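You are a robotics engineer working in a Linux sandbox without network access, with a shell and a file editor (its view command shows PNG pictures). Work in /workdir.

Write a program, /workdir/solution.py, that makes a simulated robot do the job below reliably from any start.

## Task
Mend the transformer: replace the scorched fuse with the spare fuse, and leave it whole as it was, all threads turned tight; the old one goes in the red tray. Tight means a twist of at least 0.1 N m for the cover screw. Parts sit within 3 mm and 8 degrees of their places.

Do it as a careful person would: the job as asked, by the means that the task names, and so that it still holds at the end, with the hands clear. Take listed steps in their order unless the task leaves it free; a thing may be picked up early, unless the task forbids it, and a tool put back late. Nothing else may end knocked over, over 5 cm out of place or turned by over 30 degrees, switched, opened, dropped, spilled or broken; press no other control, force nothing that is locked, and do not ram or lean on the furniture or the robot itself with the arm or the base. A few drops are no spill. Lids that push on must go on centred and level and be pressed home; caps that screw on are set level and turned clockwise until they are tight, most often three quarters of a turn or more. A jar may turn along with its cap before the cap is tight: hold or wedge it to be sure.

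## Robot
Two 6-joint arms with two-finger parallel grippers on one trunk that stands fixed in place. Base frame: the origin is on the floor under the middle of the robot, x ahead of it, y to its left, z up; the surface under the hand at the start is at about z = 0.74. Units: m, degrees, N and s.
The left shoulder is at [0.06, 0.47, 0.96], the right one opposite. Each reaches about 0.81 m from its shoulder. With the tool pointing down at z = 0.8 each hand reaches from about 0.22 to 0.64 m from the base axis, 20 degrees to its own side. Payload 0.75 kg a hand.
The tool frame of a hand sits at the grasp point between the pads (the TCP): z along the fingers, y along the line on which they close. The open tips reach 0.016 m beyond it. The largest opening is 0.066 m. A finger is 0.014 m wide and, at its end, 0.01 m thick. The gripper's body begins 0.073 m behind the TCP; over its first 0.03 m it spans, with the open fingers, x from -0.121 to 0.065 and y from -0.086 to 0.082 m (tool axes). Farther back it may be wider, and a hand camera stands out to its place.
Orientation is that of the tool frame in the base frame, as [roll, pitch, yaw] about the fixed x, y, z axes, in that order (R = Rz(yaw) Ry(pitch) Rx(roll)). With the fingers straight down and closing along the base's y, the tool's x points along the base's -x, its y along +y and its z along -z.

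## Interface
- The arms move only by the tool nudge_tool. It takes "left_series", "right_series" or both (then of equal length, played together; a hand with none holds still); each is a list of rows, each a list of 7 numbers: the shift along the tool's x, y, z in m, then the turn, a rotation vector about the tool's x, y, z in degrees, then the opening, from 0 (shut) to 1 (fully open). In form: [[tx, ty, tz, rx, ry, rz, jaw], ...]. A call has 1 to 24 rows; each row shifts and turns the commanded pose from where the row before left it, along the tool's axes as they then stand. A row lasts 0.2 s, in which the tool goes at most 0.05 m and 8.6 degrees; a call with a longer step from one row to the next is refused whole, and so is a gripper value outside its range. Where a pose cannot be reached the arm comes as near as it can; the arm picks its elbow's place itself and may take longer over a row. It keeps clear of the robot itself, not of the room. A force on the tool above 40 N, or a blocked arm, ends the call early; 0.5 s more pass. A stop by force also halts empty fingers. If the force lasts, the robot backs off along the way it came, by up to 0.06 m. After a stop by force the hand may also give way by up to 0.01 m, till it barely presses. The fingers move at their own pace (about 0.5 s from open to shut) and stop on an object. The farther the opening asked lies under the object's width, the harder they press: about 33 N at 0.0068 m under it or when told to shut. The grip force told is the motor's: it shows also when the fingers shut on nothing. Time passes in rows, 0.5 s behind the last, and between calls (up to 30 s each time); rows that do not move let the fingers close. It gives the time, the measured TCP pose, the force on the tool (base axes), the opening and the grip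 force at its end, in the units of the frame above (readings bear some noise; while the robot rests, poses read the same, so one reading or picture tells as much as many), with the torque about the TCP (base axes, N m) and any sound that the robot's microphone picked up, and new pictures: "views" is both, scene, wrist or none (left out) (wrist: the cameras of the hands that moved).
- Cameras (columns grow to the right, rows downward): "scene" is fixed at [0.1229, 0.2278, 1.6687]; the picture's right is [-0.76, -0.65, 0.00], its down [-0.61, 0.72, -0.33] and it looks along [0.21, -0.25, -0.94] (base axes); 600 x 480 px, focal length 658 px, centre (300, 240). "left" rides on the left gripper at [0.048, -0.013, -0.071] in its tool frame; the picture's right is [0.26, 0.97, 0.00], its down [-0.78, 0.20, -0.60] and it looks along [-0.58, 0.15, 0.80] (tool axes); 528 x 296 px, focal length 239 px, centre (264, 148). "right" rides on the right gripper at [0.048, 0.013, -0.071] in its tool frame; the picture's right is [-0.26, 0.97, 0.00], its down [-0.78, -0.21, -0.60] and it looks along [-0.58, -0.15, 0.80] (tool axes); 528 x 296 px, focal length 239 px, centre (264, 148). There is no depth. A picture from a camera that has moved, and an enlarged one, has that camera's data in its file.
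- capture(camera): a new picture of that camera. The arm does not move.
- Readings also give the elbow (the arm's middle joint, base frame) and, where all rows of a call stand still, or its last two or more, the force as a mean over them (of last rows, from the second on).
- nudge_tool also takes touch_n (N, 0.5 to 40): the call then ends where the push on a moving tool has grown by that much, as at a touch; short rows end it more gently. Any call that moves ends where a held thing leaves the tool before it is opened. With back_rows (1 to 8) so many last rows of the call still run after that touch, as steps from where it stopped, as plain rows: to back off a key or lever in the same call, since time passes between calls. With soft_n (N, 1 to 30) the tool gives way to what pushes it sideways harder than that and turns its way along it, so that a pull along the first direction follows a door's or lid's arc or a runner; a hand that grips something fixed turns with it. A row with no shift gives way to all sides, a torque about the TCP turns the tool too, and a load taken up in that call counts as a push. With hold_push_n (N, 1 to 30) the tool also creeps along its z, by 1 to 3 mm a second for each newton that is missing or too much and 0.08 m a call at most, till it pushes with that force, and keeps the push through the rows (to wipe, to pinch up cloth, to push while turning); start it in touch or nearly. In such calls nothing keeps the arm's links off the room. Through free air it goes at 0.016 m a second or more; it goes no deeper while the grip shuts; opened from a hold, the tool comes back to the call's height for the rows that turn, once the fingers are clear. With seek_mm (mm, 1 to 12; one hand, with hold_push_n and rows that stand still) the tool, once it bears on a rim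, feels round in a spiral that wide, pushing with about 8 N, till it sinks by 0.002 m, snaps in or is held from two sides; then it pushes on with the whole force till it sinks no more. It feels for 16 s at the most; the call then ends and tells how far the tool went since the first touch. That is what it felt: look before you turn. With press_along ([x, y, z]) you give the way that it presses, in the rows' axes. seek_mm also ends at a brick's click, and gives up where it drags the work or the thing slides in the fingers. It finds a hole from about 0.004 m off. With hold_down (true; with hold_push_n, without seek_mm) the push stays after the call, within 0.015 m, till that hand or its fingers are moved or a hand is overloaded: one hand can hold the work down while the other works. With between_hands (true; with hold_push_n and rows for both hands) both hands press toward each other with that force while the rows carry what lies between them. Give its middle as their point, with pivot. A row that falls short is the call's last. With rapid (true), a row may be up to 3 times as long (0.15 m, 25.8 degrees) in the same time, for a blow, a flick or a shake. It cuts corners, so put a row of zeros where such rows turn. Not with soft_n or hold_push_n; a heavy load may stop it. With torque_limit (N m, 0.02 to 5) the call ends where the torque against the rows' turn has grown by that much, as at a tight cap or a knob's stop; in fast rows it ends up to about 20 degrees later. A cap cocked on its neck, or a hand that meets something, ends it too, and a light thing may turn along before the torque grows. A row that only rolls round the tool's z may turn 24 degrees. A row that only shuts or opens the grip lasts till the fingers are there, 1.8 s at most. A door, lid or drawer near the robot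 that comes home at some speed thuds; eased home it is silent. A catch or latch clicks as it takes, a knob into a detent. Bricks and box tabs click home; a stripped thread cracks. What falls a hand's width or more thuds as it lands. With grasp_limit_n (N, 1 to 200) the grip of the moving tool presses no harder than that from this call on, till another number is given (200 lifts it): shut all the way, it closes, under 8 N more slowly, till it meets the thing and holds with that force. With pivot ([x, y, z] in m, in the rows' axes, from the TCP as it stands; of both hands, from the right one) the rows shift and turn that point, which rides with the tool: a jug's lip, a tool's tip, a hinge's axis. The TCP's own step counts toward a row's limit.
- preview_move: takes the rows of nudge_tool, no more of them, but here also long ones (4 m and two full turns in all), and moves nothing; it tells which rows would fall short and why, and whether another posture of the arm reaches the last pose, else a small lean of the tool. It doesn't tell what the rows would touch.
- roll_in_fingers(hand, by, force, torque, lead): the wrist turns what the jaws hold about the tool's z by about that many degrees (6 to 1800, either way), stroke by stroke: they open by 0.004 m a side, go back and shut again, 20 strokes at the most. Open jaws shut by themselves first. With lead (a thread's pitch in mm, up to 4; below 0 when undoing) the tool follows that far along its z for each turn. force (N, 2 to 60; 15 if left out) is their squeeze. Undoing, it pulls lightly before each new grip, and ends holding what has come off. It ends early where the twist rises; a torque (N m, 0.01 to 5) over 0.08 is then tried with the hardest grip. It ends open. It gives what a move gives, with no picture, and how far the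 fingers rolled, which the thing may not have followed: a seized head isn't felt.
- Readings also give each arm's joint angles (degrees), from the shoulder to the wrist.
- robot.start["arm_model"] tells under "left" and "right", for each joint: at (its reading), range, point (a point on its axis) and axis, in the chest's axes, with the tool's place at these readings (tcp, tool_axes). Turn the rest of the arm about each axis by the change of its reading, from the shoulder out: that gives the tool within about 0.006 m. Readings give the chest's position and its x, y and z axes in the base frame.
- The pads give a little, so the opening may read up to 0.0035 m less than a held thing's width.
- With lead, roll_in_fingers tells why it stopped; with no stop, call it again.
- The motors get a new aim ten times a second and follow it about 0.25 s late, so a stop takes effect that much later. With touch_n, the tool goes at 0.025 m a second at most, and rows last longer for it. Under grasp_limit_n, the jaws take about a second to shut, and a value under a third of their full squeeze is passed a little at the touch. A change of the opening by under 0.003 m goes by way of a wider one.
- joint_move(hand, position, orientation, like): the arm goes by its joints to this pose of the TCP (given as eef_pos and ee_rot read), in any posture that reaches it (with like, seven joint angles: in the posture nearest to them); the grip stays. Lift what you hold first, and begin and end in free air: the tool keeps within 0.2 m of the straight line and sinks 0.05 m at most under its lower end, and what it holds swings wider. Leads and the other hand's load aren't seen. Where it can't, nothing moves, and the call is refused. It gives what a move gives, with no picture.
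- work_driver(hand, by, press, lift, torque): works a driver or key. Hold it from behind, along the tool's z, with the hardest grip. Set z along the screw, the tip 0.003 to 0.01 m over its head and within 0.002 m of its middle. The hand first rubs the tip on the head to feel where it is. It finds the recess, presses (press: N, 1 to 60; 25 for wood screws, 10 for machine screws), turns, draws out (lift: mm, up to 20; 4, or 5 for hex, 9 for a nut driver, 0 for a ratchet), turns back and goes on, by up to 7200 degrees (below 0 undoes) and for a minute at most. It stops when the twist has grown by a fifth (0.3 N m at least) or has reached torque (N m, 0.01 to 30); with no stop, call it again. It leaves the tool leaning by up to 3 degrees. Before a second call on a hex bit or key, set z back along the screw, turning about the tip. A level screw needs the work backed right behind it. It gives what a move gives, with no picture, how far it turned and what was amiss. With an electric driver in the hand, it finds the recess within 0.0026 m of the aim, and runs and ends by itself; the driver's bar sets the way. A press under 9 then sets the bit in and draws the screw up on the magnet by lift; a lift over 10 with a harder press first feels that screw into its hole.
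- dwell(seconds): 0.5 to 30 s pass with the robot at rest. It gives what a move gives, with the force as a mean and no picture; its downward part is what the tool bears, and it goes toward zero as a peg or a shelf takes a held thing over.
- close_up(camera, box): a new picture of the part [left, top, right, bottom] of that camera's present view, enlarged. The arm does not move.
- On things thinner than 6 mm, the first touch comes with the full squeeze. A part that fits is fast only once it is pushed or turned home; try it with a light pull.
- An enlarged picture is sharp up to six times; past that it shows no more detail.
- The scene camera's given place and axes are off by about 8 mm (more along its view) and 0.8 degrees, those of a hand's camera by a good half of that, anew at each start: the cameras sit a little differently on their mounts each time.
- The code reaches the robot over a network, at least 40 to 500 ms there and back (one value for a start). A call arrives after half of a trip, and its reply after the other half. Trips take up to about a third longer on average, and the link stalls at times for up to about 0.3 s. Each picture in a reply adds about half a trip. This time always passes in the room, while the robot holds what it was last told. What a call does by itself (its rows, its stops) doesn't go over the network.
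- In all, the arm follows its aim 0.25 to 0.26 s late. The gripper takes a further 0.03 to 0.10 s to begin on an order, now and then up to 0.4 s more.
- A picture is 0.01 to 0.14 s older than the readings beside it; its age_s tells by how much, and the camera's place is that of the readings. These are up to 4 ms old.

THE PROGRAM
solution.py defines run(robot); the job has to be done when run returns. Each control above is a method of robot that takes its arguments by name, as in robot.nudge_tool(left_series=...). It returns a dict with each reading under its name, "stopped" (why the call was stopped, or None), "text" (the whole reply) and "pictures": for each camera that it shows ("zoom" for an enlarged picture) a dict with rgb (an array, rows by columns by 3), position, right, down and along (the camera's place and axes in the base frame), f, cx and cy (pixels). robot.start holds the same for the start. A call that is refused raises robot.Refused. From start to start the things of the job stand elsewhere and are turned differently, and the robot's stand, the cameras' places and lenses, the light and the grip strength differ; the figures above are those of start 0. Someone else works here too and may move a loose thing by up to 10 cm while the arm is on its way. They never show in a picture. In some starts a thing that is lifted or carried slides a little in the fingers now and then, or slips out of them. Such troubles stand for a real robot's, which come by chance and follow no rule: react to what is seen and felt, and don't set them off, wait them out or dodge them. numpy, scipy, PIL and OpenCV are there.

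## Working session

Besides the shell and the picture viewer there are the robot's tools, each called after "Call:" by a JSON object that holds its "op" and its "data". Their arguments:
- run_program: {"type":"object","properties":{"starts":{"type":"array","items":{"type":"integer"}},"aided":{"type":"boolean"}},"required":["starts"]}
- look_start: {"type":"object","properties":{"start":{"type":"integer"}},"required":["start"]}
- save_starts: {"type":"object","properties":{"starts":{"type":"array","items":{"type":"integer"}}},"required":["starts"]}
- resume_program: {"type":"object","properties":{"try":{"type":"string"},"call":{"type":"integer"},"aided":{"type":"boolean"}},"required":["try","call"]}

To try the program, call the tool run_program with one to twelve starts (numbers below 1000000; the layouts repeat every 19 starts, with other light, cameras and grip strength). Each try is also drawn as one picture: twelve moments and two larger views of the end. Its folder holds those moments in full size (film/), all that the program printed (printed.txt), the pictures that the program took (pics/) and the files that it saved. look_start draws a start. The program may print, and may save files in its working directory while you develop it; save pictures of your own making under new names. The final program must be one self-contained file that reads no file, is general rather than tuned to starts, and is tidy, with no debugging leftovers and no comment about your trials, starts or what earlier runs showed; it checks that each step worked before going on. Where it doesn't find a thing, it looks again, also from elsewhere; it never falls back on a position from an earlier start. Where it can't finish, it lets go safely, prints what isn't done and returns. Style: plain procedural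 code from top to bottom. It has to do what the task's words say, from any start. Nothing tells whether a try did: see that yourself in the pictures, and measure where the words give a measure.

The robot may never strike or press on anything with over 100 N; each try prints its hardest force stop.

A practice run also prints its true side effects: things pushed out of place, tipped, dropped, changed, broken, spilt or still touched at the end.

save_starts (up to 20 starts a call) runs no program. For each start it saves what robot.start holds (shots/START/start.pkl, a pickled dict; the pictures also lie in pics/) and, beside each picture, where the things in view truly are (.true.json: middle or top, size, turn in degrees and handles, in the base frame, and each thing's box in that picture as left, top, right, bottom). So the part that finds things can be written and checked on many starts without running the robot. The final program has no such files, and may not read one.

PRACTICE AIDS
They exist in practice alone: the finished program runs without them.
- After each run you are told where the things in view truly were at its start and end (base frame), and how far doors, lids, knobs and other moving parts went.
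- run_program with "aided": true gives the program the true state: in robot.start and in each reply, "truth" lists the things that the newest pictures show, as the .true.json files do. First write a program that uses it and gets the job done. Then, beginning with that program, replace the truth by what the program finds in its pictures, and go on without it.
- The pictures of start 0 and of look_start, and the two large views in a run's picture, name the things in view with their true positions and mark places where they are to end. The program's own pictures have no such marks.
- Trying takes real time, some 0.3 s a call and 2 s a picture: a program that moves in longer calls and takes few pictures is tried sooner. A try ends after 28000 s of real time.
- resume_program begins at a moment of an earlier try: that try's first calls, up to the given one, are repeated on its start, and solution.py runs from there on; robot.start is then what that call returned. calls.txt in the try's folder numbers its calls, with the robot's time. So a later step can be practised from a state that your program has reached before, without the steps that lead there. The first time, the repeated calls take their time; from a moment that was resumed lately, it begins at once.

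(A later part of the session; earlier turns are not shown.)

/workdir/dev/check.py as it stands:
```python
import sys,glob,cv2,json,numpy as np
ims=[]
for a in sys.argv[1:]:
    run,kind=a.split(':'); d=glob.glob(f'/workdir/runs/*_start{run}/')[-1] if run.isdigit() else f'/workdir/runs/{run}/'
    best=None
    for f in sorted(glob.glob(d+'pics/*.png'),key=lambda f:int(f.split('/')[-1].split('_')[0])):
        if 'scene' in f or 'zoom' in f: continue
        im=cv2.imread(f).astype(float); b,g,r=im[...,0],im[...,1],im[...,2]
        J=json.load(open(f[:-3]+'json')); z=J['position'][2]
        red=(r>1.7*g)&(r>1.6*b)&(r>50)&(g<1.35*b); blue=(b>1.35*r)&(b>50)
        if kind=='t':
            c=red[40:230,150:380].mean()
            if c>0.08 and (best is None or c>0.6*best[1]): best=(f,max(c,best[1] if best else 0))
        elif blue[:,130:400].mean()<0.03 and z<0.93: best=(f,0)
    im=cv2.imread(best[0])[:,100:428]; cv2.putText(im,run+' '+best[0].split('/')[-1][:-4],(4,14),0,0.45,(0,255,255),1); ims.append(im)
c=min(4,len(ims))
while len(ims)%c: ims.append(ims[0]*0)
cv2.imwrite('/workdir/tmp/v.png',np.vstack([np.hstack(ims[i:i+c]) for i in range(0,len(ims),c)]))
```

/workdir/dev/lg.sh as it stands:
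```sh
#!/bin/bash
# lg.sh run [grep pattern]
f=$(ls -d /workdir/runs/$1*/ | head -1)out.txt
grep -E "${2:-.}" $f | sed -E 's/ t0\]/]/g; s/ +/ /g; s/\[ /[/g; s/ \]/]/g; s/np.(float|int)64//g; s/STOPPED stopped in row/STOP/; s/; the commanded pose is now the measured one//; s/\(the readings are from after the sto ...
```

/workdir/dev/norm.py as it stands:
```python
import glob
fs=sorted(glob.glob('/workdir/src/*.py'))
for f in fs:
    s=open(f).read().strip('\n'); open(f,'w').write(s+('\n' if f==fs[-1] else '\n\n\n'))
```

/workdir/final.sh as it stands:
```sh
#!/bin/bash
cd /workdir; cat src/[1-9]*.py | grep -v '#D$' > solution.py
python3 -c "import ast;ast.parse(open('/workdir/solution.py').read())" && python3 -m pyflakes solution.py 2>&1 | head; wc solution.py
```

```bash
cd /workdir; for s in 280 275 271; do echo == $s; dev/lg.sh 088_start$s 'lifted|TROUBLE|released' 150; done; cp tmp/solution_084.py /tmp/keep084.py; python3 dev/norm.py; ./final.sh 2>&1 | tail -1; python3 dev/lint.py | tail -2; python3 -c "import solution; print(solution.run)"; grep -c -E '#D|say\(|note\(|truth|pickle|mark\(|shorts\(' solution.py; rm -rf tmp/src_089; cp -r src tmp/src_089; cp solution.py tmp/solution_089.py; diff tmp/solution_084.py solution.py
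```

```text
== 280
33 t60 lifted F=[8.2, 8.5, -22.1] Tz=0.02 w=54.0 
39 t68 released [cover [.413, -.08, .772] y-114] [base [.408, -.092, .768] y-114] [screw [.413, -.08, .796] y-114]
39 t68 TROUBLE open_transformer the base comes up with the cover [cover [.413, -.08, .772] y-114] [base [.408, -.092, .768] y-114] [screw [.413, -.08,
156 t269 lifted F=[.5, .2, -8.0] Tz=-.01 w=53.8 
157 t270 lifted F=[1.0, .8, -7.8] Tz=0.0 w=53.8 
171 t298 released [cover [.299, -.084, .767] y-115] [base [.409, -.091, .768] y-115] [screw [.299, -.084, .791] y-3]
== 275
34 t68 lifted F=[1.0, 1.4, -16.0] Tz=-.1 w=53.7 
43 t82 released [cover [.315, -.168, .772] y-78] [base [.318, -.182, .768] y-78] [screw [.315, -.168, .796] y-78]
43 t82 TROUBLE open_transformer the base comes up with the cover [cover [.315, -.168, .772] y-78] [base [.318, -.182, .768] y-78] [screw [.315, -.168,
167 t320 lifted F=[.4, .8, -7.7] Tz=-.08 w=53.7 
168 t322 lifted F=[1.1, .9, -7.5] Tz=-.04 w=53.7 
182 t352 released [cover [.434, -.249, .767] y-122] [base [.318, -.182, .768] y-77] [screw [.435, -.249, .791] y-18]
== 271
35 t61 lifted F=[8.5, 6.3, -17.4] Tz=-.03 w=53.9 
44 t72 released [cover [.531, -.126, .772] y-79] [base [.533, -.139, .768] y-79] [screw [.531, -.126, .796] y-79]
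44 t72 TROUBLE open_transformer the base comes up with the cover [cover [.531, -.126, .772] y-79] [base [.533, -.139, .768] y-79] [screw [.531, -.126,
180 t300 lifted F=[2.9, 2.3, -6.6] Tz=0.02 w=54.1 
181 t302 lifted F=[3.3, 2.5, -7.4] Tz=0.03 w=54.1 
195 t328 released [cover [.439, -.167, .767] y-78] [base [.533, -.14, .768] y-79] [screw [.438, -.166, .791] y14]
  2297  14033 104185 solution.py
{'sounds': 4, 'seat height': 4, 'now': 12, 'zero': 12, 'screw in doubt': 4, 'home': 4, 'slack': 6, 'skew': 4, 'trunk': 3, 'jaw': 9, 'strewn': 4, 'origin': 7, 'place': 98, 'tipped': 4, 'facing': 2, 'ground': 3, 'lens': 2, 'mount': 6, 'robot': 10, 'offset': 2, 'where': 32, 'misses': 5, 'at work': 6, 'snapped': 4, 'hand': 4, 'cross': 3, 'blocked': 6, 'rise': 25, 'drawn': 4, 'model': 12, 'load': 38, 'laid': 3}
max line 120 triple blank 0
<function run at 0x7f30f667ef20>
0
1267,1268c1267,1268
<     if lag < 20:
<         S["rise"] = np.clip(rise - turned / 360 * PITCH, 0, THREAD)
---
>     if lag < 20:  # counting turns alone never shows that the screw is out
>         S["rise"] = np.clip(rise - turned / 360 * PITCH, 0, THREAD - 0.1 * MM)
1412a1413
>     """Lift the cover. If it is too heavy, the screw still holds the base: set it down again."""
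1417a1419,1421
>         if S["origin"]["cover"] == "base" and (push(hand) < -13 or S["now"]["stopped"]):
>             put_back(hand)
>             raise Failed("the base comes up with the cover")
1457a1462,1470
> def put_back(hand):
>     """Lower the cover where it came from, for its screw to be undone further."""
>     for _ in range(3):
>         if press_cover(hand, S["place"]["base"]) < 4 * MM:
>             break
>     release_cover(hand, "base")
>     S["rise"] = THREAD - 2 * MM
> 
> 
1459c1472
<     """Stand the held cover on the table; if the base turns out to hang under it, take both back."""
---
>     """Stand the held cover on the table; if it does not come down there, take it back."""
1467,1469c1480
<     press_cover(hand, S["place"]["base"])
<     release_cover(hand, "base")
<     S["rise"] = THREAD - 2 * MM
---
>     put_back(hand)
```

Call:
{"op": "run_program", "data": {"starts": [282,283,284,285,286,287,288,289,290,291,292,299]}}

```text
start 282: the program ran to its end; ended at 909 s after 448 calls; force stops 1, the hardest at 40 N; side effects: none; picture: runs/089_start282/film.png
truly, at the start (base frame, m): transformer base middle [0.228, -0.049, 0.768], turned -83.0 degrees; blue transformer cover middle [0.226, -0.036, 0.772], turned -83.0 degrees; spare fuse middle [0.382, 0.23, 0.764], turned -110.0 degrees; cover screw middle [0.226, -0.036, 0.796], turned -83.0 degrees; red tray top [0.371, 0.047, 0.744], turned -148.0 degrees; orange screwdriver middle [0.299, -0.253, 0.85], turned -77.0 degrees; wooden tool stand middle [0.298, -0.248, 0.773], turned -71.0 degrees; wooden fuse rest middle [0.376, 0.213, 0.751], turned -110.0 degrees; red tray middle [0.371, 0.047, 0.752], turned -148.0 degrees; transformer leaflet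 middle [0.602, 0.091, 0.873], turned -96.0 degrees
truly, at the end (base frame, m): transformer base middle [0.236, -0.054, 0.768], turned -82.0 degrees; blue transformer cover middle [0.234, -0.04, 0.772], turned -82.0 degrees; cover screw middle [0.234, -0.04, 0.796], turned -11.0 degrees; scorched fuse middle [0.373, 0.044, 0.749], turned -56.0 degrees; red tray top [0.371, 0.047, 0.744], turned -148.0 degrees; orange screwdriver middle [0.299, -0.253, 0.85], turned -77.0 degrees; wooden tool stand middle [0.298, -0.248, 0.773], turned -71.0 degrees; wooden fuse rest middle [0.377, 0.213, 0.751], turned -110.0 degrees

start 283: the program ran to its end; ended at 805 s after 466 calls; force stops 0; side effects: none; picture: runs/089_start283/film.png
truly, at the start (base frame, m): transformer base middle [0.27, -0.075, 0.768], turned -117.0 degrees; blue transformer cover middle [0.276, -0.062, 0.772], turned -117.0 degrees; spare fuse middle [0.239, 0.098, 0.764], turned -83.0 degrees; cover screw middle [0.276, -0.062, 0.796], turned -117.0 degrees; red tray top [0.338, 0.14, 0.744], turned -108.0 degrees; orange screwdriver middle [0.281, -0.327, 0.85], turned -64.0 degrees; red tray middle [0.338, 0.14, 0.752], turned -108.0 degrees; wooden tool stand middle [0.278, -0.323, 0.773], turned -58.0 degrees; wooden fuse rest middle [0.242, 0.081, 0.751], turned -83.0 degrees; transformer leaflet middle [0.619, -0.046, 0.873], turned -75.0 degrees
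truly, at the end (base frame, m): transformer base middle [0.269, -0.08, 0.768], turned -118.0 degrees; blue transformer cover middle [0.276, -0.068, 0.772], turned -118.0 degrees; spare fuse middle [0.259, -0.1, 0.772], turned -118.0 degrees; cover screw middle [0.276, -0.067, 0.796], turned -48.0 degrees; scorched fuse middle [0.353, 0.149, 0.749], turned -114.0 degrees; red tray top [0.338, 0.14, 0.744], turned -108.0 degrees; orange screwdriver middle [0.281, -0.327, 0.85], turned -64.0 degrees; wooden tool stand middle [0.278, -0.323, 0.773], turned -58.0 degrees; red tray middle [0.338, 0.14, 0.752], turned -108.0 degrees; wooden fuse rest middle [0.241, 0.081, 0.751], turned -83.0 degrees
fit_spare: the spare fuse is not held by its middle

start 284: the program ran to its end; ended at 678 s after 448 calls; force stops 0; side effects: none; picture: runs/089_start284/film.png
truly, at the start (base frame, m): transformer base middle [0.35, -0.175, 0.768], turned -81.0 degrees; blue transformer cover middle [0.348, -0.161, 0.772], turned -81.0 degrees; cover screw middle [0.348, -0.161, 0.796], turned -81.0 degrees; red tray top [0.345, 0.021, 0.744], turned 82.0 degrees; orange screwdriver middle [0.339, -0.375, 0.85], turned -74.0 degrees; wooden tool stand middle [0.337, -0.37, 0.773], turned -68.0 degrees; red tray middle [0.345, 0.021, 0.752], turned 82.0 degrees; wooden fuse rest middle [0.214, 0.064, 0.751], turned -53.0 degrees; transformer leaflet middle [0.597, -0.15, 0.873], turned -98.0 degrees
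truly, at the end (base frame, m): transformer base middle [0.349, -0.169, 0.768], turned -84.0 degrees; blue transformer cover middle [0.348, -0.155, 0.772], turned -84.0 degrees; spare fuse middle [0.352, -0.191, 0.772], turned -84.0 degrees; cover screw middle [0.348, -0.155, 0.796], turned 1.0 degrees; scorched fuse middle [0.348, 0.03, 0.749], turned -125.0 degrees; red tray top [0.345, 0.021, 0.744], turned 82.0 degrees; orange screwdriver middle [0.339, -0.375, 0.85], turned -74.0 degrees; wooden tool stand middle [0.337, -0.37, 0.773], turned -68.0 degrees; cream cord switch middle [0.42, 0.55, 0.748], turned -20.0 degrees; brown mailer right inner wall middle [0.295, 0.631, 0.741], turned to 0.0 degrees (shut 90.0, open 0.0); wooden fuse rest middle [0.25, 0.062, 0.751], turned -50.0 degrees; brown mailer right wall top middle [0.295, 0.67, 0.741], turned to 0.0 degrees (shut 90.0, open 0.0)
truly, parts that move: brown mailer right inner wall turns from 90 (shut) to 0 (open) degrees: 0 at the start, 0 to 0 on the way, 0 at the end; brown mailer right wall top turns from 90 (shut) to 0 (open) degrees: 0 at the start, 0 to 0 on the way, 0 at the end

start 285: the program ran to its end; ended at 930 s after 492 calls; force stops 0; side effects: none; picture: runs/089_start285/film.png
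truly, at the start (base frame, m): transformer base middle [0.259, -0.012, 0.768], turned -103.0 degrees; blue transformer cover middle [0.262, 0.002, 0.772], turned -103.0 degrees; cover screw middle [0.262, 0.002, 0.796], turned -103.0 degrees; red tray top [0.369, -0.012, 0.744], turned 95.0 degrees; orange screwdriver middle [0.416, -0.214, 0.85], turned -70.0 degrees; wooden fuse rest middle [0.214, 0.198, 0.751], turned -86.0 degrees; wooden tool stand middle [0.414, -0.21, 0.773], turned -65.0 degrees; red tray middle [0.369, -0.012, 0.752], turned 95.0 degrees; transformer leaflet middle [0.616, 0.048, 0.873], turned -91.0 degrees
truly, at the end (base frame, m): transformer base middle [0.256, -0.01, 0.768], turned -103.0 degrees; blue transformer cover middle [0.259, 0.004, 0.772], turned -103.0 degrees; cover screw middle [0.259, 0.004, 0.796], turned -36.0 degrees; scorched fuse middle [0.372, -0.017, 0.749], turned -30.0 degrees; red tray top [0.369, -0.012, 0.744], turned 95.0 degrees; orange screwdriver middle [0.416, -0.214, 0.85], turned -70.0 degrees; wooden fuse rest middle [0.25, 0.198, 0.751], turned -84.0 degrees; wooden tool stand middle [0.414, -0.21, 0.773], turned -65.0 degrees
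close_transformer: the cover slipped out of the fingers

start 286: the program ran to its end; ended at 930 s after 521 calls; force stops 0; side effects: none; picture: runs/089_start286/film.png
truly, at the start (base frame, m): transformer base middle [0.313, -0.034, 0.768], turned -12.0 degrees; blue transformer cover middle [0.299, -0.031, 0.772], turned -12.0 degrees; spare fuse middle [0.318, 0.114, 0.764], turned -97.0 degrees; cover screw middle [0.299, -0.031, 0.796], turned -12.0 degrees; red tray top [0.44, 0.13, 0.744], turned -90.0 degrees; orange screwdriver middle [0.471, -0.287, 0.85], turned -90.0 degrees; wooden fuse rest middle [0.317, 0.096, 0.751], turned -97.0 degrees; wooden tool stand middle [0.471, -0.282, 0.773], turned -84.0 degrees; red tray middle [0.44, 0.13, 0.752], turned -90.0 degrees; transformer leaflet middle [0.701, -0.035, 0.873], turned -82.0 degrees
truly, at the end (base frame, m): transformer base middle [0.32, -0.027, 0.768], turned -22.0 degrees; blue transformer cover middle [0.306, -0.022, 0.772], turned -22.0 degrees; spare fuse middle [0.341, -0.036, 0.772], turned 158.0 degrees; cover screw middle [0.307, -0.022, 0.796], turned 56.0 degrees; scorched fuse middle [0.44, 0.126, 0.749], turned 62.0 degrees; red tray top [0.44, 0.13, 0.744], turned -90.0 degrees; orange screwdriver middle [0.471, -0.287, 0.85], turned -90.0 degrees; wooden tool stand middle [0.471, -0.282, 0.773], turned -84.0 degrees; wooden fuse rest middle [0.317, 0.097, 0.751], turned -98.0 degrees; red tray middle [0.44, 0.13, 0.752], turned -90.0 degrees
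fit_spare: the fingers missed the spare fuse
fit_spare: the fingers missed the spare fuse
fit_spare: the fingers missed the spare fuse

start 287: the program ran to its end; ended at 971 s after 556 calls; force stops 1, the hardest at 40 N; side effects: none; picture: runs/089_start287/film.png
truly, at the start (base frame, m): transformer base middle [0.3, -0.183, 0.768], turned -86.0 degrees; blue transformer cover middle [0.299, -0.169, 0.772], turned -86.0 degrees; spare fuse middle [0.225, 0.092, 0.764], turned -90.0 degrees; cover screw middle [0.299, -0.169, 0.796], turned -86.0 degrees; red tray top [0.357, -0.023, 0.744], turned -18.0 degrees; orange screwdriver middle [0.432, -0.26, 0.85], turned -77.0 degrees; red tray middle [0.357, -0.023, 0.752], turned -18.0 degrees; wooden fuse rest middle [0.225, 0.074, 0.751], turned -90.0 degrees; wooden tool stand middle [0.431, -0.255, 0.773], turned -71.0 degrees; transformer leaflet middle [0.662, -0.046, 0.873], turned -88.0 degrees
truly, at the end (base frame, m): transformer base middle [0.314, -0.181, 0.768], turned -80.0 degrees; blue transformer cover middle [0.311, -0.168, 0.772], turned -80.0 degrees; spare fuse middle [0.317, -0.203, 0.772], turned -80.0 degrees; cover screw middle [0.311, -0.167, 0.796], turned 136.0 degrees; orange screwdriver middle [0.432, -0.26, 0.85], turned -77.0 degrees; wooden tool stand middle [0.431, -0.255, 0.773], turned -71.0 degrees; cream cord switch middle [0.42, 0.6, 0.748], turned -20.0 degrees; wooden fuse rest middle [0.257, 0.068, 0.751], turned -91.0 degrees
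truly, parts that move: brown mailer right inner wall turns from 90 (shut) to 0 (open) degrees: 0 at the start, 0 to 0 on the way, 0 at the end

start 288: the program ran to its end; ended at 710 s after 434 calls; force stops 0; side effects: none; picture: runs/089_start288/film.png
truly, at the start (base frame, m): transformer base middle [0.349, -0.131, 0.768], turned -126.0 degrees; blue transformer cover middle [0.357, -0.12, 0.772], turned -126.0 degrees; spare fuse middle [0.291, 0.144, 0.764], turned -82.0 degrees; cover screw middle [0.357, -0.12, 0.796], turned -126.0 degrees; red tray top [0.392, 0.099, 0.744], turned -173.0 degrees; orange screwdriver middle [0.461, -0.312, 0.85], turned -128.0 degrees; red tray middle [0.392, 0.099, 0.752], turned -173.0 degrees; wooden fuse rest middle [0.294, 0.127, 0.751], turned -82.0 degrees; wooden tool stand middle [0.465, -0.307, 0.773], turned -122.0 degrees; transformer leaflet middle [0.66, -0.127, 0.873], turned -97.0 degrees
truly, at the end (base frame, m): transformer base middle [0.345, -0.141, 0.768], turned -124.0 degrees; blue transformer cover middle [0.353, -0.129, 0.772], turned -124.0 degrees; spare fuse middle [0.333, -0.159, 0.772], turned -124.0 degrees; cover screw middle [0.353, -0.129, 0.796], turned 116.0 degrees; scorched fuse middle [0.404, 0.108, 0.749], turned -154.0 degrees; red tray top [0.392, 0.099, 0.744], turned -173.0 degrees; orange screwdriver middle [0.461, -0.312, 0.85], turned -128.0 degrees; wooden tool stand middle [0.465, -0.307, 0.773], turned -122.0 degrees; wooden fuse rest middle [0.293, 0.126, 0.751], turned -82.0 degrees; red tray middle [0.392, 0.099, 0.752], turned -173.0 degrees

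start 289: the program ran to its end; ended at 761 s after 475 calls; force stops 0; side effects: none; picture: runs/089_start289/film.png
truly, at the start (base frame, m): transformer base middle [0.333, -0.075, 0.768], turned -119.0 degrees; blue transformer cover middle [0.34, -0.063, 0.772], turned -119.0 degrees; spare fuse middle [0.277, 0.166, 0.764], turned -92.0 degrees; cover screw middle [0.34, -0.063, 0.796], turned -119.0 degrees; red tray top [0.44, 0.13, 0.744], turned -90.0 degrees; wooden fuse rest middle [0.277, 0.148, 0.751], turned -92.0 degrees; red tray middle [0.44, 0.13, 0.752], turned -90.0 degrees; orange screwdriver middle [0.452, -0.318, 0.85], turned -123.0 degrees; wooden tool stand middle [0.455, -0.314, 0.773], turned -117.0 degrees
truly, at the end (base frame, m): transformer base middle [0.331, -0.077, 0.768], turned -121.0 degrees; blue transformer cover middle [0.338, -0.065, 0.772], turned -121.0 degrees; spare fuse middle [0.319, -0.097, 0.772], turned -121.0 degrees; cover screw middle [0.338, -0.065, 0.796], turned -40.0 degrees; scorched fuse middle [0.45, 0.117, 0.749], turned -126.0 degrees; red tray top [0.44, 0.13, 0.744], turned -90.0 degrees; orange screwdriver middle [0.452, -0.318, 0.85], turned -123.0 degrees; wooden tool stand middle [0.455, -0.314, 0.773], turned -117.0 degrees; wooden fuse rest middle [0.277, 0.148, 0.751], turned -92.0 degrees; red tray middle [0.44, 0.13, 0.752], turned -90.0 degrees
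fit_spare: the spare fuse is not held by its middle

start 290: the program ran to its end; ended at 941 s after 463 calls; force stops 0; side effects: none; picture: runs/089_start290/film.png
truly, at the start (base frame, m): transformer base middle [0.529, -0.142, 0.768], turned -79.0 degrees; blue transformer cover middle [0.526, -0.128, 0.772], turned -79.0 degrees; spare fuse middle [0.369, 0.029, 0.764], turned -69.0 degrees; cover screw middle [0.526, -0.128, 0.796], turned -79.0 degrees; red tray top [0.54, 0.08, 0.744], turned -90.0 degrees; orange screwdriver middle [0.43, -0.324, 0.85], turned -134.0 degrees; wooden fuse rest middle [0.376, 0.012, 0.751], turned -69.0 degrees; wooden tool stand middle [0.433, -0.32, 0.773], turned -128.0 degrees; red tray middle [0.54, 0.08, 0.752], turned -90.0 degrees
truly, at the end (base frame, m): transformer base middle [0.535, -0.142, 0.768], turned -82.0 degrees; blue transformer cover middle [0.533, -0.129, 0.772], turned -83.0 degrees; cover screw middle [0.533, -0.128, 0.796], turned -3.0 degrees; scorched fuse middle [0.544, 0.074, 0.749], turned -38.0 degrees; red tray top [0.54, 0.08, 0.744], turned -90.0 degrees; orange screwdriver middle [0.43, -0.324, 0.85], turned -134.0 degrees; wooden tool stand middle [0.433, -0.32, 0.773], turned -128.0 degrees
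open_transformer: the cover screw is not to be seen

start 291: the program ran to its end; ended at 977 s after 521 calls; force stops 0; side effects: none; picture: runs/089_start291/film.png
truly, at the start (base frame, m): transformer base middle [0.356, -0.281, 0.768], turned -75.0 degrees; blue transformer cover middle [0.353, -0.268, 0.772], turned -75.0 degrees; spare fuse middle [0.402, 0.047, 0.764], turned -105.0 degrees; cover screw middle [0.353, -0.268, 0.796], turned -75.0 degrees; red tray top [0.451, -0.096, 0.744], turned -19.0 degrees; wooden fuse rest middle [0.398, 0.03, 0.751], turned -105.0 degrees; orange screwdriver middle [0.506, -0.328, 0.85], turned -71.0 degrees; red tray middle [0.451, -0.096, 0.752], turned -19.0 degrees; wooden tool stand middle [0.504, -0.323, 0.773], turned -65.0 degrees; transformer leaflet middle [0.709, -0.164, 0.873], turned -83.0 degrees
truly, at the end (base frame, m): transformer base middle [0.356, -0.299, 0.768], turned -78.0 degrees; blue transformer cover middle [0.353, -0.285, 0.772], turned -78.0 degrees; spare fuse middle [0.361, -0.321, 0.772], turned -78.0 degrees; cover screw middle [0.353, -0.285, 0.796], turned 55.0 degrees; scorched fuse middle [0.451, -0.101, 0.749], turned -138.0 degrees; red tray top [0.451, -0.096, 0.744], turned -19.0 degrees; orange screwdriver middle [0.506, -0.328, 0.85], turned -71.0 degrees; wooden tool stand middle [0.504, -0.323, 0.773], turned -65.0 degrees; brown mailer right inner wall middle [0.395, 0.581, 0.741], turned to 0.0 degrees (shut 90.0, open 0.0); brown mailer right wall top middle [0.395, 0.62, 0.741], turned to 0.0 degrees (shut 90.0, open 0.0); cream cord switch middle [0.52, 0.5, 0.748], turned -20.0 degrees; brown mailer right front ear middle [0.298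, 0.672, 0.741], turned to -0.0 degrees (shut 90.0, open 0.0); red tray middle [0.451, -0.096, 0.752], turned -19.0 degrees
truly, parts that move: brown mailer right inner wall turns from 90 (shut) to 0 (open) degrees: 0 at the start, 0 to 0 on the way, 0 at the end; brown mailer right wall top turns from 90 (shut) to 0 (open) degrees: 0 at the start, 0 to 0 on the way, 0 at the end; brown mailer right front ear turns from 90 (shut) to 0 (open) degrees: -0 at the start, -0 to -0 on the way, -0 at the end

start 292: the program ran to its end; ended at 773 s after 465 calls; force stops 0; side effects: none; picture: runs/089_start292/film.png
truly, at the start (base frame, m): transformer base middle [0.514, -0.155, 0.768], turned -154.0 degrees; blue transformer cover middle [0.526, -0.149, 0.772], turned -154.0 degrees; spare fuse middle [0.437, 0.012, 0.764], turned -83.0 degrees; cover screw middle [0.526, -0.149, 0.796], turned -154.0 degrees; red tray top [0.54, 0.03, 0.744], turned -90.0 degrees; orange screwdriver middle [0.41, -0.33, 0.85], turned -101.0 degrees; wooden tool stand middle [0.411, -0.325, 0.773], turned -95.0 degrees; wooden fuse rest middle [0.44, -0.005, 0.751], turned -83.0 degrees; red tray middle [0.54, 0.03, 0.752], turned -90.0 degrees
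truly, at the end (base frame, m): transformer base middle [0.51, -0.152, 0.768], turned -157.0 degrees; blue transformer cover middle [0.523, -0.147, 0.772], turned -157.0 degrees; spare fuse middle [0.489, -0.161, 0.772], turned -157.0 degrees; cover screw middle [0.523, -0.147, 0.796], turned -81.0 degrees; scorched fuse middle [0.549, 0.035, 0.749], turned -3.0 degrees; red tray top [0.54, 0.03, 0.744], turned -90.0 degrees; orange screwdriver middle [0.41, -0.33, 0.85], turned -101.0 degrees; wooden tool stand middle [0.411, -0.325, 0.773], turned -95.0 degrees
fit_spare: the fingers missed the spare fuse

start 299: the program ran to its end; ended at 804 s after 467 calls; force stops 0; side effects: none; picture: runs/089_start299/film.png
truly, at the start (base frame, m): transformer base middle [0.408, -0.093, 0.768], turned -114.0 degrees; blue transformer cover middle [0.414, -0.08, 0.772], turned -114.0 degrees; spare fuse middle [0.403, 0.129, 0.764], turned -84.0 degrees; cover screw middle [0.414, -0.08, 0.796], turned -114.0 degrees; red tray top [0.274, 0.178, 0.744], turned -1.0 degrees; orange screwdriver middle [0.43, -0.301, 0.85], turned -122.0 degrees; wooden tool stand middle [0.433, -0.296, 0.773], turned -116.0 degrees; red tray middle [0.274, 0.178, 0.752], turned -1.0 degrees; wooden fuse rest middle [0.406, 0.111, 0.751], turned -84.0 degrees; transformer leaflet middle [0.674, -0.037, 0.873], turned -109.0 degrees
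truly, at the end (base frame, m): transformer base middle [0.413, -0.09, 0.768], turned -109.0 degrees; blue transformer cover middle [0.418, -0.078, 0.772], turned -109.0 degrees; spare fuse middle [0.406, -0.112, 0.772], turned 71.0 degrees; cover screw middle [0.417, -0.077, 0.796], turned -71.0 degrees; scorched fuse middle [0.306, 0.18, 0.749], turned -146.0 degrees; red tray top [0.274, 0.178, 0.744], turned -1.0 degrees; orange screwdriver middle [0.43, -0.301, 0.85], turned -122.0 degrees; wooden tool stand middle [0.433, -0.296, 0.773], turned -116.0 degrees; red tray middle [0.274, 0.178, 0.752], turned -1.0 degrees; wooden fuse rest middle [0.406, 0.111, 0.751], turned -84.0 degrees; cream cord switch middle [0.47, 0.6, 0.748], turned -20.0 degrees
```

```bash
cd /workdir; python3 dev/check.py 282:b 285:b 290:b 287:t; cmp solution.py tmp/solution_089.py && cmp solution.py runs/089_start299/solution.py && echo same; grep -l "Not done" runs/089*/printed.txt; for s in 282 285 287 290; do tail -1 runs/089_start$s/calls.txt; done
```

```text
same
448 908.9 s nudge_tool
492 929.4 s nudge_tool
556 971.0 s nudge_tool
463 941.3 s nudge_tool
```

View /workdir/tmp/v.png

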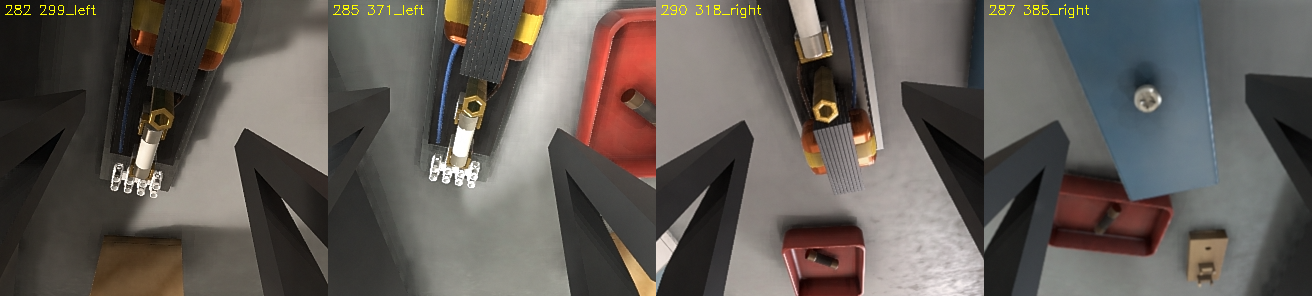

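```bash
cd /workdir; grep -n -i -E '(#|""").*(trial|\btry\b|tried|earlier|debug|todo|\bstarts?\b|\bruns?\b)' solution.py; grep -n -E 'open\(|imread|imwrite|np\.load|np\.save|truth|^import|^from|print\(' solution.py; cmp solution.py runs/089_start299/solution.py && echo "unchanged since last run"
```

```text
323:    """Try the model at the given turns all around the guess; returns the best pose and its score."""
580:    """Run through (pose, opening) pairs, the poses being relative to the hand's present aim.
700:    """Search round the guess, then fit; a weak fit is tried again from places nearby.
1313:    """Run the screw in until at least the twist asked for is felt, it turns no more and its head is down."""
1651:    """Try the screw's outline round a pixel, in every way that it may rest: sharp edges, smooth ground outside
2251:    """Try a step a few times; True once it has passed its checks."""
2:import cv2
3:import numpy as np
4:from scipy.spatial import ConvexHull
5:from scipy.spatial.transform import Rotation
747:def footprint(name):
766:           and room(footprint(name) + [distance, 0, 0], ignore) > 0.006):
816:    xs = np.concatenate([footprint(name)[:, 0] for name in ("base", "tray", "rest")])
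2261:            print(f"{step.__name__}: {trouble}")
2279:            print(f"{action.__name__}: {trouble}")
2295:            print("Not done: " + "; ".join(words for _, words in STEPS[i:]))
unchanged since last run
```

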